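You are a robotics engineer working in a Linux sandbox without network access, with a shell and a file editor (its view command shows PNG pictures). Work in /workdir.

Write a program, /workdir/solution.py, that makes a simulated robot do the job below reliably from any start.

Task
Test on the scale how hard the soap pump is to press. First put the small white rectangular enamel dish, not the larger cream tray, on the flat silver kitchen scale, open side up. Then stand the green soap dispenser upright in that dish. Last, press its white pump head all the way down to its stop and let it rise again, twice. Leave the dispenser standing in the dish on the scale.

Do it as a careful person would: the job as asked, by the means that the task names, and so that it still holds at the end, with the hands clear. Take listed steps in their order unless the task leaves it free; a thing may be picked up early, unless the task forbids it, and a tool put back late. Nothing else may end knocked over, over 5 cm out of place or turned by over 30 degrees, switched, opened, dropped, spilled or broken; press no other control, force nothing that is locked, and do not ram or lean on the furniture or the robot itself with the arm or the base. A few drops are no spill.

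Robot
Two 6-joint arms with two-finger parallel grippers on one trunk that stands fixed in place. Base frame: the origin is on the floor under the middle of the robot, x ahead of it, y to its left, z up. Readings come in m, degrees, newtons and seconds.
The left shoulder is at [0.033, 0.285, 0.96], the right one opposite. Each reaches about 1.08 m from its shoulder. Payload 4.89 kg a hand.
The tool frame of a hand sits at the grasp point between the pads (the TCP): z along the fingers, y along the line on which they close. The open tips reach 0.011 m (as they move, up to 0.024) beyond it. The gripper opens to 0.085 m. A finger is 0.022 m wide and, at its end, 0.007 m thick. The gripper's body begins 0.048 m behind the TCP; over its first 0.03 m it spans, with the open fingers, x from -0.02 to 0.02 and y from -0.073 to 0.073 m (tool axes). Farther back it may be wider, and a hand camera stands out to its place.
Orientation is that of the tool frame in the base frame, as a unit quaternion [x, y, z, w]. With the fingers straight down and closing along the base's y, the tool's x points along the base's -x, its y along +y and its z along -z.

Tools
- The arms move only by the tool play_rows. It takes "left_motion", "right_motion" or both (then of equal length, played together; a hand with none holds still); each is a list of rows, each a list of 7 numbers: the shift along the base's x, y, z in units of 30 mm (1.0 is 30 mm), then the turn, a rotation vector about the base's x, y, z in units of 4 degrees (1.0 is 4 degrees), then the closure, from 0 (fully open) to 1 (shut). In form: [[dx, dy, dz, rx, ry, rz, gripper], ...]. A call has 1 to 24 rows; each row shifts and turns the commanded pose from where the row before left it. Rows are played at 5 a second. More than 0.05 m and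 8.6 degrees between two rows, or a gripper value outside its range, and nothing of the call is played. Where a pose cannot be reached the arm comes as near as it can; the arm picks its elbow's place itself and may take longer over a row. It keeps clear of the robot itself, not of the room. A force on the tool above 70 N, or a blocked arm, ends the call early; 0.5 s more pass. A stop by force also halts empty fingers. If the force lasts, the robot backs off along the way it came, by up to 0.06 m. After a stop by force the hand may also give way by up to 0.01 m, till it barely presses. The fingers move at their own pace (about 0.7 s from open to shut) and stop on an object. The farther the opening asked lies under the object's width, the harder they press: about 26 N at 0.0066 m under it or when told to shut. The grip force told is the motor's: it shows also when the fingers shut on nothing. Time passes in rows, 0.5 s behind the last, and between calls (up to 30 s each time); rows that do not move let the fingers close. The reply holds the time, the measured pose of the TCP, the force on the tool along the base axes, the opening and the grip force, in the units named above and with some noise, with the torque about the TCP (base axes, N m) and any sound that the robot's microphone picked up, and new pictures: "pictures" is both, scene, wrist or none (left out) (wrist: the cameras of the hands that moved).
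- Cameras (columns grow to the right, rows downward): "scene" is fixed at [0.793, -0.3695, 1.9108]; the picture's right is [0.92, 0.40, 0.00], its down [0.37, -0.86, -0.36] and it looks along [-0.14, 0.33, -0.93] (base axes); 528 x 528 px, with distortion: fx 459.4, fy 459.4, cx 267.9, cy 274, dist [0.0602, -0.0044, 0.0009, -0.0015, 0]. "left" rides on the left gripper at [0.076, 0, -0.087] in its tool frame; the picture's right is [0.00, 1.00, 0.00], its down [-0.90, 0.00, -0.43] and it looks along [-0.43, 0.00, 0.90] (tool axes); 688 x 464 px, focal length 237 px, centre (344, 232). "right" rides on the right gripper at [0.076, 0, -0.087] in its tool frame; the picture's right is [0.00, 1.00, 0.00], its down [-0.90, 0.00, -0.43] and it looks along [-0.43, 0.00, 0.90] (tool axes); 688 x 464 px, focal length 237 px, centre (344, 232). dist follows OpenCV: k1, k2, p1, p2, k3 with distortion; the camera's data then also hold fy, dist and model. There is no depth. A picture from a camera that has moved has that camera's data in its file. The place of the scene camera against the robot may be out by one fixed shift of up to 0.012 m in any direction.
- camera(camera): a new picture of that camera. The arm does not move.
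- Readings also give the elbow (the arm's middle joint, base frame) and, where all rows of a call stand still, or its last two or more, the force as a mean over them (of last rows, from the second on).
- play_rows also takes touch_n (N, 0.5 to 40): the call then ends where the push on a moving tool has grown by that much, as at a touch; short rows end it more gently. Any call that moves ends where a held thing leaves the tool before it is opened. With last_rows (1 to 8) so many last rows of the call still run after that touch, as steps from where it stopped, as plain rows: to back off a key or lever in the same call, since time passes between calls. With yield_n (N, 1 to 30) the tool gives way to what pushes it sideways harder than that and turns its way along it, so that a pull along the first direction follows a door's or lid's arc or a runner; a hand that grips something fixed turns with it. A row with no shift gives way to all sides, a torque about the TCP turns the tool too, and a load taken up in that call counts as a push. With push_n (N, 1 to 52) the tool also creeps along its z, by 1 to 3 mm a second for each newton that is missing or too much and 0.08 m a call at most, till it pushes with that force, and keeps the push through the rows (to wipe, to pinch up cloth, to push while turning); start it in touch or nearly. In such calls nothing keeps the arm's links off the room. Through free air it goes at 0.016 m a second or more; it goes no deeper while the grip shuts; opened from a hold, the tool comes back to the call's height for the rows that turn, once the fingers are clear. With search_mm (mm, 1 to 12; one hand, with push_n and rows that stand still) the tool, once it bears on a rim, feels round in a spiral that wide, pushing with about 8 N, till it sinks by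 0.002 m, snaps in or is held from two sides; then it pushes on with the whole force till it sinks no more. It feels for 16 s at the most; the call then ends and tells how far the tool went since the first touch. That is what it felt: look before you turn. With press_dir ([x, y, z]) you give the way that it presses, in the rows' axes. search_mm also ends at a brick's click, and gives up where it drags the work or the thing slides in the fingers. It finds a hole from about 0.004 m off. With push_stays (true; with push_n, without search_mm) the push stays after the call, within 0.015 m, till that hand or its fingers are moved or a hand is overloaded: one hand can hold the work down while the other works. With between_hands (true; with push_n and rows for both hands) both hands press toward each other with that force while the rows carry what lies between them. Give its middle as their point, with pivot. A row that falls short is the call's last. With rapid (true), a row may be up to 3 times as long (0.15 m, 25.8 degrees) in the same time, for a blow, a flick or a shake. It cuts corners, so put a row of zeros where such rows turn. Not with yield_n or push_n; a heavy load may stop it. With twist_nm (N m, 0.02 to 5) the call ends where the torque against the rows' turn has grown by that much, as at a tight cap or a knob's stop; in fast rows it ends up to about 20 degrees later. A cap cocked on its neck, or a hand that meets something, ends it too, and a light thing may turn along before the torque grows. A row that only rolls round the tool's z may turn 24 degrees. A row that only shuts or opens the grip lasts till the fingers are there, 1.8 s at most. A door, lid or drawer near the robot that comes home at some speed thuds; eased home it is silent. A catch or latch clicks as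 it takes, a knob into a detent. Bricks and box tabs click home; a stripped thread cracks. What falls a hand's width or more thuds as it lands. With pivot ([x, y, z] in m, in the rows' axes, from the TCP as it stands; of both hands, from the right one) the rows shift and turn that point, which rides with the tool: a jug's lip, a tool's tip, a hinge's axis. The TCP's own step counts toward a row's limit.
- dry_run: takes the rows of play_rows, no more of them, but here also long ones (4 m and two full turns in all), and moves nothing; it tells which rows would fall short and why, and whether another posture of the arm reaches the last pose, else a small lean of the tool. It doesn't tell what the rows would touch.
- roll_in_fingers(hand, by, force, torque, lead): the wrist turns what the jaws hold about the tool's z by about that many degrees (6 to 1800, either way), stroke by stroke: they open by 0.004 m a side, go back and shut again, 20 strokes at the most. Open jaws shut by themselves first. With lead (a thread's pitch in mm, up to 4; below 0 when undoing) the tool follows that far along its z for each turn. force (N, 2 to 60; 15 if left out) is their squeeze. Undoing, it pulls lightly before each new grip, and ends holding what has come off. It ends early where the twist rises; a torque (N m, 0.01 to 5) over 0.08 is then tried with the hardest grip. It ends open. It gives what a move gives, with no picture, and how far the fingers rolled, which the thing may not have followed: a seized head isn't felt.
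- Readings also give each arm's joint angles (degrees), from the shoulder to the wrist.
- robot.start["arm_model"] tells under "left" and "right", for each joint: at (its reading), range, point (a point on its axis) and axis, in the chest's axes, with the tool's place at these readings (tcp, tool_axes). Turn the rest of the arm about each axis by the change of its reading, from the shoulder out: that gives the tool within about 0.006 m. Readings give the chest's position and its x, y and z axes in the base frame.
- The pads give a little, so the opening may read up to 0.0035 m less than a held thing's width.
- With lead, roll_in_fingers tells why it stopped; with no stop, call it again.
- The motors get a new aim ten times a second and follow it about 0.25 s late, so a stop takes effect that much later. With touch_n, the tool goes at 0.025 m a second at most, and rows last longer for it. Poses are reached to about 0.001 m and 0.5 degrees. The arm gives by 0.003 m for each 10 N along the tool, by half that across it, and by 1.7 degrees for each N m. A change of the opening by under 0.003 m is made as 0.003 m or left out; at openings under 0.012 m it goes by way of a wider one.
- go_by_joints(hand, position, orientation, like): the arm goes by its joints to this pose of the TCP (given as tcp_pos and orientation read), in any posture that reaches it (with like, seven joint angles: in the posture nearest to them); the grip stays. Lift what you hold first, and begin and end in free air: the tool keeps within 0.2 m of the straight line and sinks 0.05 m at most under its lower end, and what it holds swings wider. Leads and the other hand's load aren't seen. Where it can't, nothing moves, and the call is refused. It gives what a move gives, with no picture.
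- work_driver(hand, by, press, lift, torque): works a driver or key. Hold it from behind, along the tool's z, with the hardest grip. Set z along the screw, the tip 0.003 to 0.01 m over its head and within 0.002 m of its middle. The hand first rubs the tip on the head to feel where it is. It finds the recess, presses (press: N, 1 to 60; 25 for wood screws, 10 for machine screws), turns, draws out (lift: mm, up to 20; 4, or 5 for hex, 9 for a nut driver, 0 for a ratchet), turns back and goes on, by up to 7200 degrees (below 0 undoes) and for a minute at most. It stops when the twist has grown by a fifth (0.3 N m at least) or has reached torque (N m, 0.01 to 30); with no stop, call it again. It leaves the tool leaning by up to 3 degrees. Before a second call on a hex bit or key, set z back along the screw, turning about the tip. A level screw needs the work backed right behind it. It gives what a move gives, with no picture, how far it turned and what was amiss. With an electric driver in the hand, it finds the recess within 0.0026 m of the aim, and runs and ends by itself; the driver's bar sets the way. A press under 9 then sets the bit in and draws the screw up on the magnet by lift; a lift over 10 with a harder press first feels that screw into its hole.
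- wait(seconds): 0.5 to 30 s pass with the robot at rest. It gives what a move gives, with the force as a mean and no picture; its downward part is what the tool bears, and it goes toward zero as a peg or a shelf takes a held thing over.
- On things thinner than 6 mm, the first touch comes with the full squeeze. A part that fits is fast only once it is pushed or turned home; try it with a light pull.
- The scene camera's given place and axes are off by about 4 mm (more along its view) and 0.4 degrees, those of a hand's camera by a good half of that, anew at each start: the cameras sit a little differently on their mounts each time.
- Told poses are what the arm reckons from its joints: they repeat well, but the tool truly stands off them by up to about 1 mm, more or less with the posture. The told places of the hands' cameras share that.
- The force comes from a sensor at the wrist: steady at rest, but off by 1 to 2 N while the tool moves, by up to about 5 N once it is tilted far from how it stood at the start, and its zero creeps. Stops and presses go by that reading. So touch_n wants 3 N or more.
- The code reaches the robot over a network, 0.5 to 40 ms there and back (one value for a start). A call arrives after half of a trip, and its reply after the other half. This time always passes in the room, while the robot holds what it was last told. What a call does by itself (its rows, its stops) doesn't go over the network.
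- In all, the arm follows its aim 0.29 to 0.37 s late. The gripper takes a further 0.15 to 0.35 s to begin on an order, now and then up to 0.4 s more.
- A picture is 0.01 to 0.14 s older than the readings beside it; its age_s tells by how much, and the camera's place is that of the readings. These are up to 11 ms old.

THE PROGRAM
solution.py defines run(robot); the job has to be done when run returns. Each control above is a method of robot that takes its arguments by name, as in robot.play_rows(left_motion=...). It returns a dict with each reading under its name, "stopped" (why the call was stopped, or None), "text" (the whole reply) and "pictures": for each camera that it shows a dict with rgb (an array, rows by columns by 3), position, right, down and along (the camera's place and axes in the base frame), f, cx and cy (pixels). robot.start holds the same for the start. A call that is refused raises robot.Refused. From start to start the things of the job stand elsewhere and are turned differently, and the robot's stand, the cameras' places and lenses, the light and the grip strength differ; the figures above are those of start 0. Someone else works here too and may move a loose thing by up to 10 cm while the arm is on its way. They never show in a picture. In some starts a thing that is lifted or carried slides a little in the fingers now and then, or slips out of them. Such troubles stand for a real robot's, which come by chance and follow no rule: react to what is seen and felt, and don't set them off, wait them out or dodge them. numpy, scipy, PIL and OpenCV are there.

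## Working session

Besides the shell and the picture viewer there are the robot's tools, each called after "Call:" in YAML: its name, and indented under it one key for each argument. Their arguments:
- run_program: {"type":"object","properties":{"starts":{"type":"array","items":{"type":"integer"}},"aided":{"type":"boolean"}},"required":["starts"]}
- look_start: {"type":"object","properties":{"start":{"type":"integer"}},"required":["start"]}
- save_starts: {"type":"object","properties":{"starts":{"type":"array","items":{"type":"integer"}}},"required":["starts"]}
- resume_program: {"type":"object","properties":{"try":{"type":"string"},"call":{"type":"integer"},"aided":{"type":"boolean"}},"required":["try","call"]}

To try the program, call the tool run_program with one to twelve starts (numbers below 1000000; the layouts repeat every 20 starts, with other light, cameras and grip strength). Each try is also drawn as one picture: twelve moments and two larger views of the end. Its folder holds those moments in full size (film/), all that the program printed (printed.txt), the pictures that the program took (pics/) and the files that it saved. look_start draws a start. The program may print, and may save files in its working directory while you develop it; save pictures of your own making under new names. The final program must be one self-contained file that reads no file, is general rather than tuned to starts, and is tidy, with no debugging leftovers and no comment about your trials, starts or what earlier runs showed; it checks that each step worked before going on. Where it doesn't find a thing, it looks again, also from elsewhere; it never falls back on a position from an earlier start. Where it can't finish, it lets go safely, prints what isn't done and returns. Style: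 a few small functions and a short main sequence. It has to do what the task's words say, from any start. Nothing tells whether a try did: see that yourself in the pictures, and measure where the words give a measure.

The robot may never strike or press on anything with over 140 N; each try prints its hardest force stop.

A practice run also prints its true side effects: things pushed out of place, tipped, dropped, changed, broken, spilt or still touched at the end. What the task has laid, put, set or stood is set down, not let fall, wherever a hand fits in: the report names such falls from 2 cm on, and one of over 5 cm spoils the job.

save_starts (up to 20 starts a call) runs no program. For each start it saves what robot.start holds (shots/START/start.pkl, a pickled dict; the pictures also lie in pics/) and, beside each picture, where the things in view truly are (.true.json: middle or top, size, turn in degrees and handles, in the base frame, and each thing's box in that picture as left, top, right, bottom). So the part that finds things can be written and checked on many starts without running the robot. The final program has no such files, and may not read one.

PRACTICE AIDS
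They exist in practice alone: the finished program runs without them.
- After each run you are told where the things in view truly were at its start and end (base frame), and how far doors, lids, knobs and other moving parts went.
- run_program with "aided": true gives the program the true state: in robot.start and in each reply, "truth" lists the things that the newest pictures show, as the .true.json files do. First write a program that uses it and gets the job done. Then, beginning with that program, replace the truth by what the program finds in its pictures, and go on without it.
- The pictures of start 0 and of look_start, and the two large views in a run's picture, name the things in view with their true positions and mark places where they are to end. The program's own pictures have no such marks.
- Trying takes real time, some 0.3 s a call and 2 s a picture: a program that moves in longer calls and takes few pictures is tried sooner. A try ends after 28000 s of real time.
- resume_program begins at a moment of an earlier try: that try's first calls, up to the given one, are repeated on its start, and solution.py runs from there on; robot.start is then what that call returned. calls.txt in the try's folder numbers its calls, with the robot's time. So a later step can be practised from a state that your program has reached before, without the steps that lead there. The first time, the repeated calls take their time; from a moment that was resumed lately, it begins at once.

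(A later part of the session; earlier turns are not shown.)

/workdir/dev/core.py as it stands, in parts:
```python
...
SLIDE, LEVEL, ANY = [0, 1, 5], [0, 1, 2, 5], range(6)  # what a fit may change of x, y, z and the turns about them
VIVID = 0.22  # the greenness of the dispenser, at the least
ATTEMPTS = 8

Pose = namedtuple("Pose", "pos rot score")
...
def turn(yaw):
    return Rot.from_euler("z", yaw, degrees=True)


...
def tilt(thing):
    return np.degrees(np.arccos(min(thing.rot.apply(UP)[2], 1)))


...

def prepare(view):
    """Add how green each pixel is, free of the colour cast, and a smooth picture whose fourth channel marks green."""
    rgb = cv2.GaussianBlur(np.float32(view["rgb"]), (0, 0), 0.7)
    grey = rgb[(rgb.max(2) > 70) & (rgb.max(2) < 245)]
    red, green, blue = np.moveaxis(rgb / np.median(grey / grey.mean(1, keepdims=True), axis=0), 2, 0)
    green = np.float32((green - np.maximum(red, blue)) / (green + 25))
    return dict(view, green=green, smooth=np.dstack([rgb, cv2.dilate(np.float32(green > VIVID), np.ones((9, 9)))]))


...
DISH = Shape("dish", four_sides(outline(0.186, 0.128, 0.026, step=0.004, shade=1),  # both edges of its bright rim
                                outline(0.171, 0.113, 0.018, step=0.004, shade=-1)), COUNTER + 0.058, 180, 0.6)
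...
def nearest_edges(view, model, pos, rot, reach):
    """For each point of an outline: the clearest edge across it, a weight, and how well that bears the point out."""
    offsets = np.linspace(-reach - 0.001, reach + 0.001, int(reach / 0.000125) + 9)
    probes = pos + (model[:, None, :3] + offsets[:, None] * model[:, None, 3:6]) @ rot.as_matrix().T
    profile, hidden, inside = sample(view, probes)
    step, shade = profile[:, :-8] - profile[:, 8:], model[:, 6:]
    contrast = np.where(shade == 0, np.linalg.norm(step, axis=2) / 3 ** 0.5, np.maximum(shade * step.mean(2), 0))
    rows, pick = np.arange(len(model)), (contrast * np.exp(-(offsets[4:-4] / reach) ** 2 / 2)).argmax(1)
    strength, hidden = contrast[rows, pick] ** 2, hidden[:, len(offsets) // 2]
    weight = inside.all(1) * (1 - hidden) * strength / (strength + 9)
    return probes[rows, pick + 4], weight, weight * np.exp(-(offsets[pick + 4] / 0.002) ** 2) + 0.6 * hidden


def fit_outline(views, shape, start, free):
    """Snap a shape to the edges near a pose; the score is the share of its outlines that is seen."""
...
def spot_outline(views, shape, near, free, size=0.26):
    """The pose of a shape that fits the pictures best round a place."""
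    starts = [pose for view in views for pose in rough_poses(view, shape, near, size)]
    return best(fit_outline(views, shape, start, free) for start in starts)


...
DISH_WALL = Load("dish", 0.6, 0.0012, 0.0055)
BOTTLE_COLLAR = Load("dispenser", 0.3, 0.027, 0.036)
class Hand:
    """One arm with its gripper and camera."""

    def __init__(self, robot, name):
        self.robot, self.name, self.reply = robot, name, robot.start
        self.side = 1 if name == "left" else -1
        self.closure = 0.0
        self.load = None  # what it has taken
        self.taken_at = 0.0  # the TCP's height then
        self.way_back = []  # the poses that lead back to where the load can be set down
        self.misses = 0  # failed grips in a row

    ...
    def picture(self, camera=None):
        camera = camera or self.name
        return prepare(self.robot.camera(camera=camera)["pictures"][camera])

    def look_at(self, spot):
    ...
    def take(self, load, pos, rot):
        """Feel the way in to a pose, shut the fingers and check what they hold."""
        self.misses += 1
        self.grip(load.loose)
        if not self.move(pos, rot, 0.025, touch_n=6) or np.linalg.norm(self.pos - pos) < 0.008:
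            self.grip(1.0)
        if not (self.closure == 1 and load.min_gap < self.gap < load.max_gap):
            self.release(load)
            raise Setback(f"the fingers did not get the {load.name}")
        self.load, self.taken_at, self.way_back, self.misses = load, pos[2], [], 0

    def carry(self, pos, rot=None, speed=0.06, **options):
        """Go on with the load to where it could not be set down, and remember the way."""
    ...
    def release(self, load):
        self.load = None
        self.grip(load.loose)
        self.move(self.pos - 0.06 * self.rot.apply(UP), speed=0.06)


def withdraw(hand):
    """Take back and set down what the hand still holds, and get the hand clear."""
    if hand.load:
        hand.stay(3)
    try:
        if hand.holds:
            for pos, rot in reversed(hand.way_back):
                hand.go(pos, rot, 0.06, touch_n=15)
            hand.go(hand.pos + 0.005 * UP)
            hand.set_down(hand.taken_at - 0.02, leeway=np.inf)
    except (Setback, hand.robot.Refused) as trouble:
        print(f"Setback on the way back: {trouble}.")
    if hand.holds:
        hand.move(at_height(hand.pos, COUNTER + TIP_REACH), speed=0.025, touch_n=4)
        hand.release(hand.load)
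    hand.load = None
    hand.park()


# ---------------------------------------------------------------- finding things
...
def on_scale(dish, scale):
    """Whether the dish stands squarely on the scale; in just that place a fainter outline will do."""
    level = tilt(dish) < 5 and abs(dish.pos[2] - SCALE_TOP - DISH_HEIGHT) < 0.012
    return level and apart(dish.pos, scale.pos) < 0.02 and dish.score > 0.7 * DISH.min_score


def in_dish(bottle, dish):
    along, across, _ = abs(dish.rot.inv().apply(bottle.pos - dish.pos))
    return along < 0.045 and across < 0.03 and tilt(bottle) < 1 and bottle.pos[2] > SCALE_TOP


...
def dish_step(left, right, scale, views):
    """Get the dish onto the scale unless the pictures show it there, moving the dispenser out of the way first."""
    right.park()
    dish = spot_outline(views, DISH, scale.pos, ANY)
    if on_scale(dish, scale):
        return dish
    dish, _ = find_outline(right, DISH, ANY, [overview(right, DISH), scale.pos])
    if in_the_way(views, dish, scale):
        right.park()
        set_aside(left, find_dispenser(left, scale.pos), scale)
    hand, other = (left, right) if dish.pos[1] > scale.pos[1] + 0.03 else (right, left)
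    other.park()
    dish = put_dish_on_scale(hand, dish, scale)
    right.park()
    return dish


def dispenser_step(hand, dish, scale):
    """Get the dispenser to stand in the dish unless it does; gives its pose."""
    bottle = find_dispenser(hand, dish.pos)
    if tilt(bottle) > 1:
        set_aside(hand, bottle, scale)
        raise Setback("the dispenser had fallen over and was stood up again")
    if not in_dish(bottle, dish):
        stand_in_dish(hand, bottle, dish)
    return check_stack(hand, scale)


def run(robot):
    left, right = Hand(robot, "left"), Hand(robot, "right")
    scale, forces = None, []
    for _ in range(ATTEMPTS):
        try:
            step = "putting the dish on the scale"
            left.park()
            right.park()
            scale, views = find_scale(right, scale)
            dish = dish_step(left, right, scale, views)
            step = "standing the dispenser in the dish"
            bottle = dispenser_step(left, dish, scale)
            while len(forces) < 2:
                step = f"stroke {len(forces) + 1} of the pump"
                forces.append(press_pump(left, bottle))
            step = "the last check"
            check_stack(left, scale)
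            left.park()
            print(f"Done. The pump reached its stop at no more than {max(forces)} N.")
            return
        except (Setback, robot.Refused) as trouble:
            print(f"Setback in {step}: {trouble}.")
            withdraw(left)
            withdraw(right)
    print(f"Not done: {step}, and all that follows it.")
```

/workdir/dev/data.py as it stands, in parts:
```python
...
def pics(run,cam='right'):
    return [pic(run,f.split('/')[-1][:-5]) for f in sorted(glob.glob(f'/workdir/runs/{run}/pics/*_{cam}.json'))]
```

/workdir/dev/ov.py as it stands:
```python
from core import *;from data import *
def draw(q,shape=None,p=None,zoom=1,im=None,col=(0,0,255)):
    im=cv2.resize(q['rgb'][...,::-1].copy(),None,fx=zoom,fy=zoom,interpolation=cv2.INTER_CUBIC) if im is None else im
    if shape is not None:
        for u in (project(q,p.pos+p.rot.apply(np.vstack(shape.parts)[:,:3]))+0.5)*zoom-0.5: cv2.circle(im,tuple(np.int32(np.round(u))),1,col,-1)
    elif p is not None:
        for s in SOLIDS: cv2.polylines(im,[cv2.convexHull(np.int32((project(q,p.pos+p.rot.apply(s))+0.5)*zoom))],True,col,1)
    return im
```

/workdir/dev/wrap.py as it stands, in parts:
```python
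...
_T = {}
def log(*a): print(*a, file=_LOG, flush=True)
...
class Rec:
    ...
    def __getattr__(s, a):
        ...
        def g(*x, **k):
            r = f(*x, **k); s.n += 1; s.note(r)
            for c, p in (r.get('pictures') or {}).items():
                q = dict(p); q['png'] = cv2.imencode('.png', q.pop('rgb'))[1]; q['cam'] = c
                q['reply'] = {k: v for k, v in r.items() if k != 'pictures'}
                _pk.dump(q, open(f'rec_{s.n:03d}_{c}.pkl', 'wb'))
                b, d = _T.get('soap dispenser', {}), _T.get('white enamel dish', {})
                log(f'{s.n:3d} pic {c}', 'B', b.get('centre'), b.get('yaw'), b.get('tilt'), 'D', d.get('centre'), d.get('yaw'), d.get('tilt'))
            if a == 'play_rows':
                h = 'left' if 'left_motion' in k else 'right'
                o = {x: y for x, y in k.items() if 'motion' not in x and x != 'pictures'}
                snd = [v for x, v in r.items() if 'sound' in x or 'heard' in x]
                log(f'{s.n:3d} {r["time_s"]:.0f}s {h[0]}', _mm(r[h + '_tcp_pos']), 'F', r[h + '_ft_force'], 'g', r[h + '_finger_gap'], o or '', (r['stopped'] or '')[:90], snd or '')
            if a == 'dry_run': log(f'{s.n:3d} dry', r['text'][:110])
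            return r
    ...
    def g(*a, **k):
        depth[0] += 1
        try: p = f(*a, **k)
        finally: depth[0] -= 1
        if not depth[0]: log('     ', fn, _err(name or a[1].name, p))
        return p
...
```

```bash
cd /workdir/runs/019_start106; sed -n '44,272p' calls.txt | awk '{printf "%s:%s:%s ", $1,$2,substr($4,1,4)}'; echo; ls pics | grep left.png | tr '\n' ' '; ls film; cd /workdir/dev; python -c "
from ov import *
for q in pics('019_start106','left'): print(q['file'][-8:],q['position'].round(3),q['along'].round(2))
"
```

```text
44:88.2:came 45:88.9:dry_ 46:91.7:play 47:93.4:play 48:93.4:came 49:95.3:play 50:99.6:play 51:101.4:play 52:104.0:play 53:106.9:play 54:109.7:play 55:111.4:play 56:112.7:play 57:115.8:play 58:119.8:play 59:119.8:came 60:121.5:play 61:121.6:came 62:127.5:play 63:128.3:came 64:131.0:play 65:131.1:came 66:133.0:play 67:133.0:came 68:133.7:dry_ 69:137.9:play 70:140.4:play 71:140.4:came 72:142.5:play 73:147.0:play 74:149.4:play 75:151.5:play 76:153.7:play 77:156.2:play 78:158.6:play 79:161.0:play 80:163.3:play 81:165.4:play 82:167.5:play 83:170.2:play 84:172.6:play 85:172.7:came 86:174.4:play 87:179.9:play 88:185.3:play 89:190.8:play 90:192.5:play 91:195.2:play 92:197.4:play 93:199.5:play 94:202.3:play 95:206.4:play 96:206.4:came 97:208.1:play 98:208.1:came 99:213.8:play 100:214.7:came 101:217.6:play 102:217.6:came 103:219.5:play 104:219.5:came 105:220.1:dry_ 106:224.0:play 107:225.6:play 108:225.6:came 109:227.8:play 110:232.0:play 111:234.1:play 112:236.7:play 113:238.7:play 114:240.0:play 115:241.6:play 116:243.2:play 117:244.9:play 118:246.9:play 119:249.4:play 120:251.1:play 121:254.3:play 122:258.4:play 123:258.4:came 124:260.1:play 125:260.1:came 126:265.8:play 127:266.8:came 128:269.7:play 129:269.7:came 130:271.4:play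 131:271.4:came 132:272.2:dry_ 133:275.4:play 134:277.1:play 135:277.1:came 136:279.0:play 137:283.5:play 138:285.3:play 139:288.0:play 140:291.2:play 141:293.7:play 142:295.0:play 143:298.0:play 144:302.1:play 145:302.1:came 146:303.8:play 147:303.8:came 148:309.6:play 149:310.5:came 150:313.4:play 151:313.4:came 152:315.3:play 153:315.3:came 154:316.0:dry_ 155:320.1:play 156:322.5:play 157:322.5:came 158:324.7:play 159:329.1:play 160:331.2:play 161:333.3:play 162:335.3:play 163:337.7:play 164:340.0:play 165:342.4:play 166:344.5:play 167:346.6:play 168:348.5:play 169:349.8:play 170:351.8:play 171:354.9:play 172:358.9:play 173:359.0:came 174:360.7:play 175:360.7:came 176:366.3:play 177:367.2:came 178:370.3:play 179:370.3:came 180:372.2:play 181:372.2:came 182:372.9:dry_ 183:372.9:dry_ 184:373.0:dry_ 185:373.0:dry_ 186:373.0:dry_ 187:373.0:dry_ 188:373.1:dry_ 189:375.5:play 190:377.9:play 191:378.0:came 192:380.1:play 193:384.6:play 194:386.6:play 195:388.7:play 196:390.7:play 197:392.8:play 198:394.7:play 199:396.9:play 200:398.9:play 201:401.0:play 202:402.9:play 203:405.8:play 204:408.2:play 205:408.3:came 206:410.0:play 207:415.5:play 208:420.9:play 209:426.0:play 210:428.1:play 211:430.6:play 212:433.0:play 213:436.6:play 214:440.7:play 215:440.7:came 216:442.6:play 217:442.7:came 218:448.4:play 219:449.3:came 220:452.2:play 221:452.2:came 222:454.1:play 223:454.1:came 224:454.7:dry_ 225:458.6:play 226:460.2:play 227:460.3:came 228:462.2:play 229:466.6:play 230:468.7:play 231:471.3:play 232:475.2:play 233:478.0:play 234:482.5:play 235:482.5:came 236:482.9:came 237:484.7:play 238:490.1:play 239:494.3:play 240:495.9:play 241:498.2:play 242:500.4:play 243:502.1:play 244:502.1:came 245:503.8:play 246:503.8:came 247:507.2:play 248:507.2:came 249:509.7:play 250:511.4:play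 251:513.8:play 252:516.1:play 253:518.3:play 254:520.6:play 255:522.4:play 256:524.1:play 257:526.1:play 258:527.8:play 259:527.8:came 260:529.5:play 261:531.9:play 262:534.1:play 263:536.4:play 264:538.6:play 265:540.5:play 266:542.1:play 267:544.2:play 268:546.0:play 269:546.0:came 270:547.7:play 271:547.8:came 272:552.5:play 
000_left.png 053_left.png 055_left.png 060_left.png 082_left.png 084_left.png 089_left.png 106_left.png 127_left.png 129_left.png 133_left.png 157_left.png 159_left.png 163_left.png 181_left.png 183_left.png 187_left.png 212_left.png 214_left.png 224_left.png 240_left.png 257_left.png 259_left.png 263_left.png 272_left.png 273_left.png 282_left.png 284_left.png 286_left.png 298_left.png 308_left.png 310_left.png 00_0s.png
01_19s.png
02_65s.png
03_84s.png
04_113s.png
05_138s.png
06_195s.png
07_240s.png
08_302s.png
09_366s.png
10_475s.png
11_552s.png
000_left [0.422 0.259 1.296] [ 0.43  0.   -0.9 ]
053_left [0.459 0.369 1.155] [ 0.65 -0.   -0.76]
055_left [0.459 0.289 1.154] [ 0.65  0.01 -0.76]
060_left [0.533 0.382 1.136] [ 0.29 -0.33 -0.9 ]
082_left [0.5   0.337 1.155] [ 0.65 -0.   -0.76]
084_left [0.501 0.258 1.154] [ 0.65 -0.   -0.76]
089_left [0.632 0.422 1.048] [-0.   -0.16 -0.99]
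106_left [0.576 0.3   1.075] [ 1.   -0.   -0.08]
127_left [0.565 0.338 1.154] [ 0.65 -0.   -0.76]
129_left [0.564 0.258 1.154] [ 0.65  0.   -0.76]
133_left [0.688 0.225 1.136] [ 0.01  0.43 -0.9 ]
157_left [0.571 0.324 1.154] [ 0.65 -0.   -0.76]
159_left [0.571 0.243 1.155] [ 0.65  0.   -0.76]
163_left [0.67  0.221 1.136] [ 0.18  0.39 -0.9 ]
181_left [0.573 0.346 1.154] [ 0.65  0.01 -0.76]
183_left [0.573 0.266 1.155] [ 0.65 -0.   -0.76]
187_left [0.722 0.46  1.051] [-0.02 -0.14 -0.99]
212_left [0.627 0.385 1.156] [ 0.65  0.   -0.76]
214_left [0.627 0.305 1.155] [ 0.65  0.   -0.76]
224_left [0.772 0.361 1.043] [ 0.28  0.17 -0.94]
240_left [0.594 0.3   1.024] [ 0.94 -0.    0.35]
257_left [0.563 0.336 1.154] [ 0.65  0.   -0.76]
259_left [0.562 0.255 1.155] [ 0.65  0.   -0.76]
263_left [0.682 0.226 1.137] [ 0.03  0.43 -0.9 ]
272_left [0.618 0.078 1.175] [ 0.43  0.01 -0.9 ]
273_left [0.618 0.078 1.175] [ 0.43  0.01 -0.9 ]
282_left [0.555 0.04  1.155] [ 0.65  0.01 -0.76]
284_left [0.555 0.119 1.154] [ 0.65 -0.   -0.76]
286_left [0.614 0.075 1.168] [ 0.43  0.03 -0.9 ]
298_left [0.615 0.074 1.167] [ 0.43  0.03 -0.9 ]
308_left [0.555 0.04  1.155] [ 0.65  0.   -0.76]
310_left [0.554 0.118 1.154] [ 0.65  0.01 -0.76]
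```

```bash
cd /workdir; cat > solution.py <<'E'
def run(robot):
    s=robot.start
    print({k:s[k] for k in ('time_s','left_tcp_pos','left_ft_force','left_finger_gap','stopped')}, s['text'][:300])
E
```

```text
(no output)
```

Call:
resume_program:
  try: "019_start106"
  call: 53

```text
start 106: the program ran to its end; ended at 107 s after 0 calls; force stops 0; side effects: hand soap is still touched; picture: runs/023_start106/film.png
truly, at the start (base frame, m): white enamel dish middle [0.77, -0.343, 0.883], turned -91.0 degrees; kitchen scale pan top [0.698, 0.08, 0.868], turned -90.0 degrees; soap dispenser middle [0.584, 0.326, 0.918], turned -56.0 degrees; soap dispenser pump middle [0.579, 0.334, 1.008], slid to -0.0 (shut 0.0, open 0.013); kitchen scale tare button middle [0.594, 0.025, 0.869], slid to -0.0 (shut 0.0, open 0.002); kitchen scale middle [0.68, 0.08, 0.859], turned -90.0 degrees
truly, at the end (base frame, m): white enamel dish middle [0.698, 0.078, 0.891], turned -90.0 degrees; kitchen scale pan top [0.698, 0.08, 0.868], turned -90.0 degrees; soap dispenser middle [0.616, 0.252, 0.958], turned -7.0 degrees; soap dispenser pump middle [0.606, 0.253, 1.048], slid to -0.0 (shut 0.0, open 0.013); kitchen scale middle [0.68, 0.08, 0.859], turned -90.0 degrees; kitchen scale tare button middle [0.594, 0.025, 0.869], slid to -0.0 (shut 0.0, open 0.002); top linen unit drawer middle [0.695, 0.151, 0.725], slid to 0.0 (shut 0.0, open 0.495); glass tumbler middle [0.603, -0.354, 0.901], turned -90.0 degrees; glass tumbler middle [0.596, -0.268, 0.901], turned -90.0 degrees; tall white cup middle [0.736, -0.165, 0.909], turned -90.0 degrees
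truly, parts that move: soap dispenser pump slides from 0 (shut) to 13 (open) mm: -0 at the start, -0 to -0 on the way, -0 at the end; kitchen scale tare button slides from 0 (shut) to 2 (open) mm: -0 at the start, -0 to -0 on the way, -0 at the end; top linen unit drawer slides from 0 (shut) to 495 (open) mm: 0 at the start, 0 to 0 on the way, 0 at the end; tap spout turns from 0 (shut) to -55 (open) degrees: 0 at the start, 0 to 0 on the way, 0 at the end; blue spray trigger turns from 0 (shut) to 20 (open) degrees: -0 at the start, -0 to -0 on the way, -0 at the end; tap lever turns from 0 (shut) to 50 (open) degrees: 0 at the start, 0 to 0 on the way, 0 at the end; second linen unit drawer slides from 0 (shut) to 495 (open) mm: 0 at the start, 0 to 0 on the way, 0 at the end
{'time_s': 106.9, 'left_tcp_pos': [0.6151, 0.2518, 1.0139], 'left_ft_force': [-0.1, 0.2, -2.9], 'left_finger_gap': 0.0304, 'stopped': None} time_s: 106.9
left_tcp_pos: [0.6151, 0.2518, 1.0139]
left_orientation: [-0.003, 1.0, 0.001, 0.001]
left_ft_force: [-0.1, 0.2, -2.9]
left_torque: [-0.02, 0.01, 0.0]
left_finger_gap: 0.0304
left_gripper_force: 38.6
left_joint angles: [3.5, 12.3, 0.0, 95.5, 107.9, 90.1, 3.9]
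left_elbow: [0.15, 0.4069,
```

Call:
resume_program:
  try: "019_start106"
  call: 54

```text
start 106: the program ran to its end; ended at 110 s after 0 calls; force stops 0; side effects: hand soap is still touched; picture: runs/024_start106/film.png
truly, at the start (base frame, m): white enamel dish middle [0.77, -0.343, 0.883], turned -91.0 degrees; kitchen scale pan top [0.698, 0.08, 0.868], turned -90.0 degrees; soap dispenser middle [0.584, 0.326, 0.918], turned -56.0 degrees; soap dispenser pump middle [0.579, 0.334, 1.008], slid to -0.0 (shut 0.0, open 0.013); kitchen scale tare button middle [0.594, 0.025, 0.869], slid to -0.0 (shut 0.0, open 0.002); kitchen scale middle [0.68, 0.08, 0.859], turned -90.0 degrees
truly, at the end (base frame, m): white enamel dish middle [0.698, 0.078, 0.891], turned -90.0 degrees; kitchen scale pan top [0.698, 0.08, 0.868], turned -90.0 degrees; soap dispenser middle [0.616, 0.253, 1.032], turned -7.0 degrees; soap dispenser pump middle [0.605, 0.253, 1.122], slid to -0.0 (shut 0.0, open 0.013); kitchen scale middle [0.68, 0.08, 0.859], turned -90.0 degrees; kitchen scale tare button middle [0.594, 0.025, 0.869], slid to -0.0 (shut 0.0, open 0.002); glass tumbler middle [0.603, -0.354, 0.901], turned -90.0 degrees; top linen unit drawer middle [0.695, 0.151, 0.725], slid to 0.0 (shut 0.0, open 0.495); glass tumbler middle [0.596, -0.268, 0.901], turned -90.0 degrees
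truly, parts that move: soap dispenser pump slides from 0 (shut) to 13 (open) mm: -0 at the start, -0 to -0 on the way, -0 at the end; kitchen scale tare button slides from 0 (shut) to 2 (open) mm: -0 at the start, -0 to -0 on the way, -0 at the end; top linen unit drawer slides from 0 (shut) to 495 (open) mm: 0 at the start, 0 to 0 on the way, 0 at the end
{'time_s': 109.7, 'left_tcp_pos': [0.6146, 0.2521, 1.0881], 'left_ft_force': [0.2, 0.5, -3.4], 'left_finger_gap': 0.0304, 'stopped': None} time_s: 109.7
left_tcp_pos: [0.6146, 0.2521, 1.0881]
left_orientation: [-0.003, 1.0, 0.001, 0.001]
left_ft_force: [0.2, 0.5, -3.4]
left_torque: [-0.06, 0.03, -0.02]
left_finger_gap: 0.0304
left_gripper_force: 38.6
left_joint angles: [3.5, 10.1, 0.0, 87.0, 97.2, 90.1, 3.9]
left_elbow: [0.134, 0.4079,
```

Call:
resume_program:
  try: "019_start106"
  call: 55

```text
start 106: the program ran to its end; ended at 114 s after 0 calls; force stops 0; side effects: hand soap is still touched; picture: runs/025_start106/film.png
truly, at the start (base frame, m): white enamel dish middle [0.77, -0.343, 0.883], turned -91.0 degrees; kitchen scale pan top [0.698, 0.08, 0.868], turned -90.0 degrees; soap dispenser middle [0.584, 0.326, 0.918], turned -56.0 degrees; soap dispenser pump middle [0.579, 0.334, 1.008], slid to -0.0 (shut 0.0, open 0.013); kitchen scale tare button middle [0.594, 0.025, 0.869], slid to -0.0 (shut 0.0, open 0.002); kitchen scale middle [0.68, 0.08, 0.859], turned -90.0 degrees
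truly, at the end (base frame, m): white enamel dish middle [0.698, 0.078, 0.891], turned -90.0 degrees; kitchen scale pan top [0.698, 0.08, 0.868], turned -90.0 degrees; soap dispenser middle [0.694, 0.079, 1.032], turned -7.0 degrees; soap dispenser pump middle [0.684, 0.08, 1.122], slid to -0.0 (shut 0.0, open 0.013); kitchen scale middle [0.68, 0.08, 0.859], turned -90.0 degrees; kitchen scale tare button middle [0.594, 0.025, 0.869], slid to -0.0 (shut 0.0, open 0.002); tall white cup middle [0.736, -0.165, 0.909], turned -90.0 degrees; tall white cup middle [0.836, -0.165, 0.909], turned -90.0 degrees; top linen unit drawer middle [0.695, 0.151, 0.725], slid to 0.0 (shut 0.0, open 0.495); glass tumbler middle [0.603, -0.354, 0.901], turned -90.0 degrees; glass tumbler middle [0.596, -0.268, 0.901], turned -90.0 degrees
truly, parts that move: soap dispenser pump slides from 0 (shut) to 13 (open) mm: -0 at the start, -0 to -0 on the way, -0 at the end; kitchen scale tare button slides from 0 (shut) to 2 (open) mm: -0 at the start, -0 to -0 on the way, -0 at the end; top linen unit drawer slides from 0 (shut) to 495 (open) mm: 0 at the start, 0 to 0 on the way, 0 at the end
{'time_s': 114.2, 'left_tcp_pos': [0.6933, 0.079, 1.0882], 'left_ft_force': [0.2, 0.2, -2.7], 'left_finger_gap': 0.0304, 'stopped': None} time_s: 114.2
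left_tcp_pos: [0.6933, 0.079, 1.0882]
left_orientation: [-0.003, 1.0, 0.001, 0.001]
left_ft_force: [0.2, 0.2, -2.7]
left_torque: [-0.02, 0.03, -0.01]
left_finger_gap: 0.0304
left_gripper_force: 38.6
left_joint angles: [17.6, 30.3, 0.0, 59.3, 89.6, 90.1, 18.0]
left_elbow: [0.262, 0.3479
```

Call:
save_starts:
  starts: [220,221,222,223,224,225,226,227,228,229,230,231,232,233,234,235,236,237,238,239]

```text
shots/220: start.pkl, pics/000_scene.true.json, pics/000_right.true.json, pics/000_left.true.json
shots/221: start.pkl, pics/000_scene.true.json, pics/000_right.true.json, pics/000_left.true.json
shots/222: start.pkl, pics/000_scene.true.json, pics/000_right.true.json, pics/000_left.true.json
shots/223: start.pkl, pics/000_scene.true.json, pics/000_right.true.json, pics/000_left.true.json
shots/224: start.pkl, pics/000_scene.true.json, pics/000_right.true.json, pics/000_left.true.json
shots/225: start.pkl, pics/000_scene.true.json, pics/000_right.true.json, pics/000_left.true.json
shots/226: start.pkl, pics/000_scene.true.json, pics/000_right.true.json, pics/000_left.true.json
shots/227: start.pkl, pics/000_scene.true.json, pics/000_right.true.json, pics/000_left.true.json
shots/228: start.pkl, pics/000_scene.true.json, pics/000_right.true.json, pics/000_left.true.json
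shots/229: start.pkl, pics/000_scene.true.json, pics/000_right.true.json, pics/000_left.true.json
shots/230: start.pkl, pics/000_scene.true.json, pics/000_right.true.json, pics/000_left.true.json
shots/231: start.pkl, pics/000_scene.true.json, pics/000_right.true.json, pics/000_left.true.json
shots/232: start.pkl, pics/000_scene.true.json, pics/000_right.true.json, pics/000_left.true.json
shots/233: start.pkl, pics/000_scene.true.json, pics/000_right.true.json, pics/000_left.true.json
shots/234: start.pkl, pics/000_scene.true.json, pics/000_right.true.json, pics/000_left.true.json
shots/235: start.pkl, pics/000_scene.true.json, pics/000_right.true.json, pics/000_left.true.json
shots/236: start.pkl, pics/000_scene.true.json, pics/000_right.true.json, pics/000_left.true.json
shots/237: start.pkl, pics/000_scene.true.json, pics/000_right.true.json, pics/000_left.true.json
shots/238: start.pkl, pics/000_scene.true.json, pics/000_right.true.json, pics/000_left.true.json
shots/239: start.pkl, pics/000_scene.true.json, pics/000_right.true.json, pics/000_left.true.json
```

Call:
save_starts:
  starts: [240,241,242,243,244,245,246,247,248,249,250,251,252,253,254,255,256,257,258,259]

```text
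shots/240: start.pkl, pics/000_scene.true.json, pics/000_right.true.json, pics/000_left.true.json
shots/241: start.pkl, pics/000_scene.true.json, pics/000_right.true.json, pics/000_left.true.json
shots/242: start.pkl, pics/000_scene.true.json, pics/000_right.true.json, pics/000_left.true.json
shots/243: start.pkl, pics/000_scene.true.json, pics/000_right.true.json, pics/000_left.true.json
shots/244: start.pkl, pics/000_scene.true.json, pics/000_right.true.json, pics/000_left.true.json
shots/245: start.pkl, pics/000_scene.true.json, pics/000_right.true.json, pics/000_left.true.json
shots/246: start.pkl, pics/000_scene.true.json, pics/000_right.true.json, pics/000_left.true.json
shots/247: start.pkl, pics/000_scene.true.json, pics/000_right.true.json, pics/000_left.true.json
shots/248: start.pkl, pics/000_scene.true.json, pics/000_right.true.json, pics/000_left.true.json
shots/249: start.pkl, pics/000_scene.true.json, pics/000_right.true.json, pics/000_left.true.json
shots/250: start.pkl, pics/000_scene.true.json, pics/000_right.true.json, pics/000_left.true.json
shots/251: start.pkl, pics/000_scene.true.json, pics/000_right.true.json, pics/000_left.true.json
shots/252: start.pkl, pics/000_scene.true.json, pics/000_right.true.json, pics/000_left.true.json
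shots/253: start.pkl, pics/000_scene.true.json, pics/000_right.true.json, pics/000_left.true.json
shots/254: start.pkl, pics/000_scene.true.json, pics/000_right.true.json, pics/000_left.true.json
shots/255: start.pkl, pics/000_scene.true.json, pics/000_right.true.json, pics/000_left.true.json
shots/256: start.pkl, pics/000_scene.true.json, pics/000_right.true.json, pics/000_left.true.json
shots/257: start.pkl, pics/000_scene.true.json, pics/000_right.true.json, pics/000_left.true.json
shots/258: start.pkl, pics/000_scene.true.json, pics/000_right.true.json, pics/000_left.true.json
shots/259: start.pkl, pics/000_scene.true.json, pics/000_right.true.json, pics/000_left.true.json
```

Call:
save_starts:
  starts: [260,261,262,263,264,265,266,267,268,269,270,271,272,273,274,275,276,277,278,279]

```text
shots/260: start.pkl, pics/000_scene.true.json, pics/000_right.true.json, pics/000_left.true.json
shots/261: start.pkl, pics/000_scene.true.json, pics/000_right.true.json, pics/000_left.true.json
shots/262: start.pkl, pics/000_scene.true.json, pics/000_right.true.json, pics/000_left.true.json
shots/263: start.pkl, pics/000_scene.true.json, pics/000_right.true.json, pics/000_left.true.json
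shots/264: start.pkl, pics/000_scene.true.json, pics/000_right.true.json, pics/000_left.true.json
shots/265: start.pkl, pics/000_scene.true.json, pics/000_right.true.json, pics/000_left.true.json
shots/266: start.pkl, pics/000_scene.true.json, pics/000_right.true.json, pics/000_left.true.json
shots/267: start.pkl, pics/000_scene.true.json, pics/000_right.true.json, pics/000_left.true.json
shots/268: start.pkl, pics/000_scene.true.json, pics/000_right.true.json, pics/000_left.true.json
shots/269: start.pkl, pics/000_scene.true.json, pics/000_right.true.json, pics/000_left.true.json
shots/270: start.pkl, pics/000_scene.true.json, pics/000_right.true.json, pics/000_left.true.json
shots/271: start.pkl, pics/000_scene.true.json, pics/000_right.true.json, pics/000_left.true.json
shots/272: start.pkl, pics/000_scene.true.json, pics/000_right.true.json, pics/000_left.true.json
shots/273: start.pkl, pics/000_scene.true.json, pics/000_right.true.json, pics/000_left.true.json
shots/274: start.pkl, pics/000_scene.true.json, pics/000_right.true.json, pics/000_left.true.json
shots/275: start.pkl, pics/000_scene.true.json, pics/000_right.true.json, pics/000_left.true.json
shots/276: start.pkl, pics/000_scene.true.json, pics/000_right.true.json, pics/000_left.true.json
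shots/277: start.pkl, pics/000_scene.true.json, pics/000_right.true.json, pics/000_left.true.json
shots/278: start.pkl, pics/000_scene.true.json, pics/000_right.true.json, pics/000_left.true.json
shots/279: start.pkl, pics/000_scene.true.json, pics/000_right.true.json, pics/000_left.true.json
```

Call:
save_starts:
  starts: [280,281,282,283,284,285,286,287,288,289,290,291,292,293,294,295,296,297,298,299]

```text
shots/280: start.pkl, pics/000_scene.true.json, pics/000_right.true.json, pics/000_left.true.json
shots/281: start.pkl, pics/000_scene.true.json, pics/000_right.true.json, pics/000_left.true.json
shots/282: start.pkl, pics/000_scene.true.json, pics/000_right.true.json, pics/000_left.true.json
shots/283: start.pkl, pics/000_scene.true.json, pics/000_right.true.json, pics/000_left.true.json
shots/284: start.pkl, pics/000_scene.true.json, pics/000_right.true.json, pics/000_left.true.json
shots/285: start.pkl, pics/000_scene.true.json, pics/000_right.true.json, pics/000_left.true.json
shots/286: start.pkl, pics/000_scene.true.json, pics/000_right.true.json, pics/000_left.true.json
shots/287: start.pkl, pics/000_scene.true.json, pics/000_right.true.json, pics/000_left.true.json
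shots/288: start.pkl, pics/000_scene.true.json, pics/000_right.true.json, pics/000_left.true.json
shots/289: start.pkl, pics/000_scene.true.json, pics/000_right.true.json, pics/000_left.true.json
shots/290: start.pkl, pics/000_scene.true.json, pics/000_right.true.json, pics/000_left.true.json
shots/291: start.pkl, pics/000_scene.true.json, pics/000_right.true.json, pics/000_left.true.json
shots/292: start.pkl, pics/000_scene.true.json, pics/000_right.true.json, pics/000_left.true.json
shots/293: start.pkl, pics/000_scene.true.json, pics/000_right.true.json, pics/000_left.true.json
shots/294: start.pkl, pics/000_scene.true.json, pics/000_right.true.json, pics/000_left.true.json
shots/295: start.pkl, pics/000_scene.true.json, pics/000_right.true.json, pics/000_left.true.json
shots/296: start.pkl, pics/000_scene.true.json, pics/000_right.true.json, pics/000_left.true.json
shots/297: start.pkl, pics/000_scene.true.json, pics/000_right.true.json, pics/000_left.true.json
shots/298: start.pkl, pics/000_scene.true.json, pics/000_right.true.json, pics/000_left.true.json
shots/299: start.pkl, pics/000_scene.true.json, pics/000_right.true.json, pics/000_left.true.json
```

```bash
cd /workdir/dev; cat > expo.py <<'E'
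import cv2,numpy as np,glob,os
rows=[]
def st(f):
    im=cv2.imread(f); g=im.astype(np.float32)
    hi=g[g.min(2)>np.percentile(g.min(2),80)-1]
    lap=cv2.GaussianBlur(g.mean(2),(0,0),1.0); e=np.percentile(abs(g.mean(2)-lap),99)
    n=np.median(abs(g.mean(2)-cv2.medianBlur(np.uint8(g.mean(2)),3)))
    return (int(np.percentile(g.mean(2),90)),round(100*(im.min(2)>250).mean()),round(100*(im.max(2)>250).mean()),int(e),round(float(n),1),(hi.mean(0)/hi.mean()).round(2).tolist())
for d in sorted(glob.glob('/workdir/shots/*'))+sorted(glob.glob('/workdir/runs/019*')):
    rows.append((os.path.basename(d),{c:st(f'{d}/pics/000_{c}.png') for c in ('right','left','scene')}))
for c in ('right','left','scene'):
    print(c)
    r=sorted(rows,key=lambda r:(r[1][c][0],r[1][c][1]))
    print(' dark',[(n,s[c][0]) for n,s in r[:6]]); r.sort(key=lambda r:r[1][c][1]); print(' clipped',[(n,*s[c][1:3]) for n,s in r[-12:]])
    r.sort(key=lambda r:r[1][c][3]); print(' blur',[(n,s[c][3]) for n,s in r[:5]],r[len(r)//2][1][c][3])
    r.sort(key=lambda r:r[1][c][4]); print(' noise',[(n,s[c][4]) for n,s in r[-5:]],r[len(r)//2][1][c][4])
    r.sort(key=lambda r:max(abs(np.array(r[1][c][5])-1))); print(' cast',[(n,s[c][5]) for n,s in r[-4:]])
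E
python expo.py
```

```text
right
 dark [('265', 189), ('241', 190), ('19', 191), ('4', 192), ('245', 193), ('254', 193)]
 clipped [('287', 6, 8), ('288', 7, 17), ('6', 7, 14), ('0', 9, 12), ('235', 10, 12), ('207', 12, 13), ('233', 13, 16), ('286', 13, 16), ('216', 14, 30), ('16', 15, 16), ('019_start105', 16, 22), ('272', 19, 20)]
 blur [('290', 12), ('201', 14), ('270', 14), ('276', 14), ('281', 15)] 31
 noise [('16', 1.0), ('299', 1.0), ('278', 1.0), ('267', 1.3), ('019_start104', 1.3)] 0.7
 cast [('245', [0.9599999785423279, 0.9900000095367432, 1.0499999523162842]), ('4', [0.949999988079071, 1.0, 1.0499999523162842]), ('283', [1.0399999618530273, 1.0099999904632568, 0.949999988079071]), ('259', [0.9300000071525574, 1.0, 1.0700000524520874])]
left
 dark [('215', 147), ('253', 169), ('216', 178), ('274', 179), ('290', 183), ('299', 188)]
 clipped [('252', 4, 11), ('259', 4, 12), ('019_start105', 6, 9), ('203', 6, 12), ('232', 6, 14), ('209', 8, 10), ('248', 9, 11), ('268', 10, 15), ('230', 11, 15), ('240', 11, 13), ('239', 13, 19), ('258', 16, 18)]
 blur [('294', 12), ('219', 12), ('225', 12), ('256', 13), ('297', 14)] 32
 noise [('257', 1.0), ('212', 1.0), ('241', 1.0), ('211', 1.0), ('262', 1.3)] 0.7
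 cast [('287', [0.9300000071525574, 0.9900000095367432, 1.0700000524520874]), ('1', [0.9300000071525574, 0.9900000095367432, 1.0700000524520874]), ('219', [0.9300000071525574, 1.0, 1.0700000524520874]), ('13', [0.9300000071525574, 0.9900000095367432, 1.0800000429153442])]
scene
 dark [('4', 179), ('204', 191), ('290', 192), ('019_start109', 193), ('019_start100', 195), ('16', 200)]
 clipped [('276', 5, 23), ('250', 6, 7), ('8', 7, 18), ('243', 8, 26), ('259', 8, 26), ('291', 9, 17), ('218', 14, 23), ('202', 19, 34), ('264', 21, 27), ('267', 28, 33), ('12', 30, 36), ('287', 31, 37)]
 blur [('295', 18), ('200', 18), ('260', 18), ('268', 19), ('277', 20)] 29
 noise [('264', 1.0), ('273', 1.0), ('019_start105', 1.0), ('266', 1.3), ('019_start103', 1.3)] 0.7
 cast [('019_start105', [0.949999988079071, 1.0099999904632568, 1.0399999618530273]), ('019_start103', [1.0299999713897705, 1.0199999809265137, 0.949999988079071]), ('245', [0.949999988079071, 0.9900000095367432, 1.0700000524520874]), ('209', [1.0499999523162842, 1.0399999618530273, 0.9100000262260437])]
```

```bash
cd /workdir/dev; cat bench.py | head -40; cat pairs.py; for i in 36 37 38 39; do echo $i; cat ../runs/017_start$i/printed.txt; done
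```

```text
import sys,time,importlib
from multiprocessing import Pool
from pairs import *
import core
cv2.setNumThreads(1)
P=pickle.load(open('pairs.pkl','rb'))
def one(i):
    p=[prepare(v) for v in P[i]];a=aim(p);T=p[1]['T'];d=T['white enamel dish'];b=T['soap dispenser']
    t0=time.time();s=spot_outline(list(p),DISH,a,ANY)
    c=s.pos-0.023*s.rot.apply(UP);e=np.abs(c-d['centre']).max()
    return (i,p[0]['file'][14:],s),apart(a,d['centre']),apart(b['centre'],d['centre'])<0.05,s.score,e,tilt(s),time.time()-t0
with Pool() as pool: R=pool.map(one,range(len(P)))
for name,sel in (('plain',lambda r:r[1]<0.06 and not r[2]),('bottle',lambda r:r[1]<0.06 and r[2]),('far',lambda r:r[1]>=0.06)):
    S=[r for r in R if sel(r)];g=[r for r in S if r[4]<0.015];w=[r for r in S if r[4]>=0.015]
    print(name,len(S),'right',len(g),np.round(np.percentile([r[3] for r in g],[0,10,50,100]),2),'maxerr %.1f tilt %.1f'%(max(r[4] for r in g)*1000,max(r[5] for r in g)),'wrong',len(w),np.round(sorted([r[3] for r in w])[-5:],2))
    if name!='far':
        for r in w+[r for r in g if r[5]>2.5]: print('   ',r[0][:2],np.round(r[1:],3))
print('time',np.mean([r[6] for r in R]))

W=sorted([r for r in R if r[4]>=0.015],key=lambda r:-r[3])[:3]+sorted([r for r in R if r[4]<0.015 and r[1]<0.06],key=lambda r:r[3])[:3]
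ims=[draw(P[r[0][0]][0],DISH,r[0][2])[:380,60:600] for r in W];print([round(r[3],2) for r in W])
cv2.imwrite('a.png',np.vstack([np.hstack(ims[:3]),np.hstack(ims[3:])]))
from ov import *
import re
def pairs(pats):
  "consecutive look_at picture pairs, with the last known truth"
  for pat in pats:
    for d in sorted(glob.glob(f'/workdir/runs/{pat}')):
        T={};prev=None
        for f in sorted(glob.glob(d+'/rec_*.pkl')):
            q=rec(f);q.pop('smooth');q.pop('green');T.update(q['truth']);q['T']=dict(T);q['n']=int(f.split('rec_')[1][:3])
            if prev and q['n']==prev['n']+2 and q['cam']==prev['cam']!='scene' and abs(abs(q['position'][1]-prev['position'][1])-0.08)<0.01 and abs(q['position'][2]-prev['position'][2])<0.005:
                yield prev,q; prev=None
            else: prev=q
def aim(p):
    return np.r_[(np.array(p[0]['position'])+p[1]['position'])[:2]/2+[0.045+0.096,0],0.85]
if __name__=='__main__':
    out=[];seen=set()
    for p in pairs(['012_*','013_*','014_*']):
        a=aim(p);key=(p[0]['file'].split('/')[3],p[0]['cam'],tuple(np.round(a,2)),str(p[1]['T'].get('white enamel dish',{}).get('centre')),str(p[1]['T'].get('soap dispenser',{}).get('centre')))
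        if key in seen: continue
        seen.add(key);out.append(p)
    print(len(out));pickle.dump(out,open('pairs.pkl','wb'))
36
Setback in putting the dish on the scale: injected slip.
Done. The pump reached its stop at no more than 16 N.
37
Setback in putting the dish on the scale: injected slip.
Done. The pump reached its stop at no more than 16 N.
38
Setback in putting the dish on the scale: injected slip.
Done. The pump reached its stop at no more than 20 N.
39
Setback in putting the dish on the scale: injected slip.
Done. The pump reached its stop at no more than 16 N.
```

```bash
cd /workdir/runs; for i in 017_start36 017_start37 017_start38 017_start39 018_start40 018_start41 018_start42 018_start43; do echo $i; grep -A12 INJECT $i/log.txt | grep -E "INJECT|pic" | head -2 | cut -c1-120; grep -c "g 0.003[0-9]  *$" $i/log.txt; grep -E "dry" $i/log.txt | wc -l;  done; nproc
```

```text
017_start36
INJECT drop at share 0.75
 34 pic right B [0.738, 0.354, 0.918] -25.0 0 D [0.742, 0.106, 0.891] -69.0 0
1
4
017_start37
INJECT drop at share 0.87
 33 pic right B [0.758, 0.203, 0.918] 24.0 0 D [0.742, 0.027, 0.891] -90.0 0
3
2
017_start38
INJECT drop at share 0.43
 33 pic right B [0.783, 0.385, 0.918] 6.0 0 D [0.631, 0.008, 0.891] -101.0 0
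8
3
017_start39
INJECT drop at share 0.92
 33 pic right B [0.615, 0.314, 0.918] -133.0 0 D [0.709, 0.093, 0.891] -84.0 0
3
2
018_start40
INJECT drop at share 0.47
 31 pic right B [0.868, 0.283, 0.918] -57.0 0 D [0.768, -0.288, 0.883] -88.0 0
9
3
018_start41
INJECT drop at share 0.06
 31 pic right B [0.762, 0.279, 0.918] 136.0 0 D [0.769, -0.287, 0.883] -91.0 0
8
3
018_start42
INJECT drop at share 0.07
 31 pic right B [0.617, 0.364, 0.918] 56.0 0 D [0.753, -0.236, 0.883] -90.0 0
3
3
018_start43
INJECT drop at share 0.25
 31 pic right B [0.688, 0.396, 0.918] -57.0 0 D [0.702, -0.228, 0.899] -89.0 23
8
3
2
```

```bash
cd /workdir/dev; python - <<'E'
s=open('core.py').read()
def rep(a,b):
    global s
    assert s.count(a)==1,(s.count(a),a)
    s=s.replace(a,b)
rep('ATTEMPTS = 8','ATTEMPTS = 14')
rep('''def prepare(view):''','''def glare(view):
    """The share of a picture that is washed out to white."""
    return np.mean(view["rgb"].min(2) > WASHED_OUT)


def prepare(view):''')
rep('''VIVID = 0.22  # the greenness of the dispenser, at the least
''','''VIVID = 0.22  # the greenness of the dispenser, at the least
WASHED_OUT = 248  # the grey level above which a picture shows no edges
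''')
rep('''    """For each point of an outline: the clearest edge across it, a weight, and how well that bears the point out."""''',
    '''    """For each point of an outline the clearest edge across it and a weight, and how well they bear the outline out."""''')
rep('''    return probes[rows, pick + 4], weight, weight * np.exp(-(offsets[pick + 4] / 0.002) ** 2) + 0.6 * hidden
''','''    blind = profile.mean((1, 2)) > WASHED_OUT
    support = np.maximum(weight * np.exp(-(offsets[pick + 4] / 0.002) ** 2) + 0.6 * hidden, 0.3 * blind)
    return probes[rows, pick + 4], weight, np.average(support, weights=1 - 0.7 * blind)
''')
rep('''        camera = camera or self.name
        return prepare(self.robot.camera(camera=camera)["pictures"][camera])
''','''        """A new picture; as the exposure wavers, one that is washed out is taken again a few times."""
        camera, views = camera or self.name, []
        while len(views) < 6 and all(glare(view) > 0.06 for view in views):
            views.append(self.robot.camera(camera=camera)["pictures"][camera])
        return prepare(min(views, key=glare))
''')
rep('''    def __init__(self, robot, name):
        self.robot, self.name, self.reply = robot, name, robot.start
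''','''    def __init__(self, robot, name, dropped):
        self.robot, self.name, self.reply = robot, name, robot.start
        self.dropped = dropped  # shared by the hands: loads that slipped out and have to be set down anew
''')
rep('''        self.load, self.taken_at, self.way_back, self.misses = load, pos[2], [], 0
''','''        self.load, self.taken_at, self.way_back, self.misses = load, pos[2], [], 0
        self.dropped.discard(load)
''')
rep('''        hand.release(hand.load)
    hand.load = None
''','''        hand.release(hand.load)
    elif hand.load:
        hand.dropped.add(hand.load)
        hand.load = None
''')
rep('''    if on_scale(dish, scale):
        return dish
''','''    if on_scale(dish, scale) and DISH_WALL not in right.dropped:
        return dish
''')
rep('''    if not in_dish(bottle, dish):
''','''    if not in_dish(bottle, dish) or BOTTLE_COLLAR in hand.dropped:
''')
rep('''    left, right = Hand(robot, "left"), Hand(robot, "right")
    scale, forces = None, []
''','''    scale, forces, dropped = None, [], set()
    left, right = Hand(robot, "left", dropped), Hand(robot, "right", dropped)
''')
open('core.py','w').write(s)
w=open('wrap.py').read()
a=w.index("            for c, p in (r.get('pictures')"); b=w.index("            if a == 'play_rows':")
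w=w[:a]+"            s.last = r\n"+w[b:]
w+='''
_pic = Hand.picture
def _picture(self, camera=None):
    n0 = self.robot.n; v = _pic(self, camera); c = camera or self.name; r = self.robot.last
    q = {k: x for k, x in v.items() if k not in ('green', 'smooth')}
    q['png'] = cv2.imencode('.png', q.pop('rgb'))[1]; q['cam'] = c
    q['reply'] = {k: x for k, x in r.items() if k != 'pictures'}; q['n0'] = n0
    _pk.dump(q, open(f'rec_{self.robot.n:03d}_{c}.pkl', 'wb'))
    b, d = _T.get('soap dispenser', {}), _T.get('white enamel dish', {})
    log(f'{self.robot.n:3d} pic {c} x{self.robot.n - n0} gl{glare(v):.2f}', *(('B', b.get('centre'), b.get('yaw'), b.get('tilt'), 'D', d.get('centre'), d.get('yaw'), d.get('tilt')) if b else ()))
    return v
Hand.picture = _picture
'''
open('wrap.py','w').write(w)
E
grep -n "shares" core.py; python bench.py; python -c "
from ov import *
R='019_start105'
P=pics(R)
T=Pose(np.array([0.77,-0.393,0.906]),turn(-1),1)
for a,b in zip(P[3:11:2],P[4:11:2]):
    p=spot_outline([a,b],DISH,T.pos,ANY); print(a['file'],p.pos.round(3),round(tilt(p)),round(p.score,2),glare(a).round(2),glare(b).round(2))
for q in P:
  if q['position'][2]<1.1:
    p=fit_outline([q],DISH,T,LEVEL); print(q['file'],q['position'].round(3),p.pos.round(3),round(p.score,2), glare(q).round(3)); last=q
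cv2.imwrite('b.png',draw(last,DISH,fit_outline([last],DISH,T,LEVEL),1.5))
"
```

```text
209:    shares = [np.mean(support) for _, _, support in (search(part, 0.004) for part in shape.parts)]
210:    return Pose(pos, rot, np.prod(shares) ** (1 / len(shares)))
plain 52 right 52 [0.71 0.75 0.78 0.83] maxerr 4.9 tilt 1.4 wrong 0 []
bottle 23 right 23 [0.68 0.7  0.73 0.79] maxerr 4.6 tilt 1.2 wrong 0 []
far 61 right 9 [0.55 0.56 0.66 0.84] maxerr 5.7 tilt 2.0 wrong 52 [0.41 0.41 0.43 0.44 0.46]
time 0.8885029624490177
[np.float64(0.46), np.float64(0.44), np.float64(0.43), np.float64(0.68), np.float64(0.69), np.float64(0.7)]
019_start105/014_right [ 0.769 -0.396  0.912] 6 0.68 0.25 0.33
019_start105/019_right [ 0.767 -0.395  0.91 ] 1 0.37 0.06 0.3
019_start105/024_right [ 0.766 -0.396  0.91 ] 1 0.68 0.07 0.06
019_start105/029_right [ 0.768 -0.396  0.91 ] 1 0.79 0.3 0.17
019_start105/040_right [ 0.647 -0.312  1.028] [ 0.767 -0.394  0.911] 0.69 0.09
019_start105/121_right [ 0.647 -0.312  1.028] [ 0.767 -0.394  0.911] 0.63 0.274
019_start105/215_right [ 0.647 -0.311  1.029] [ 0.767 -0.394  0.912] 0.68 0.234
019_start105/236_right [ 0.646 -0.313  1.029] [ 0.767 -0.394  0.911] 0.68 0.113
019_start105/272_right [ 0.647 -0.313  1.029] [ 0.767 -0.394  0.911] 0.66 0.082
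```

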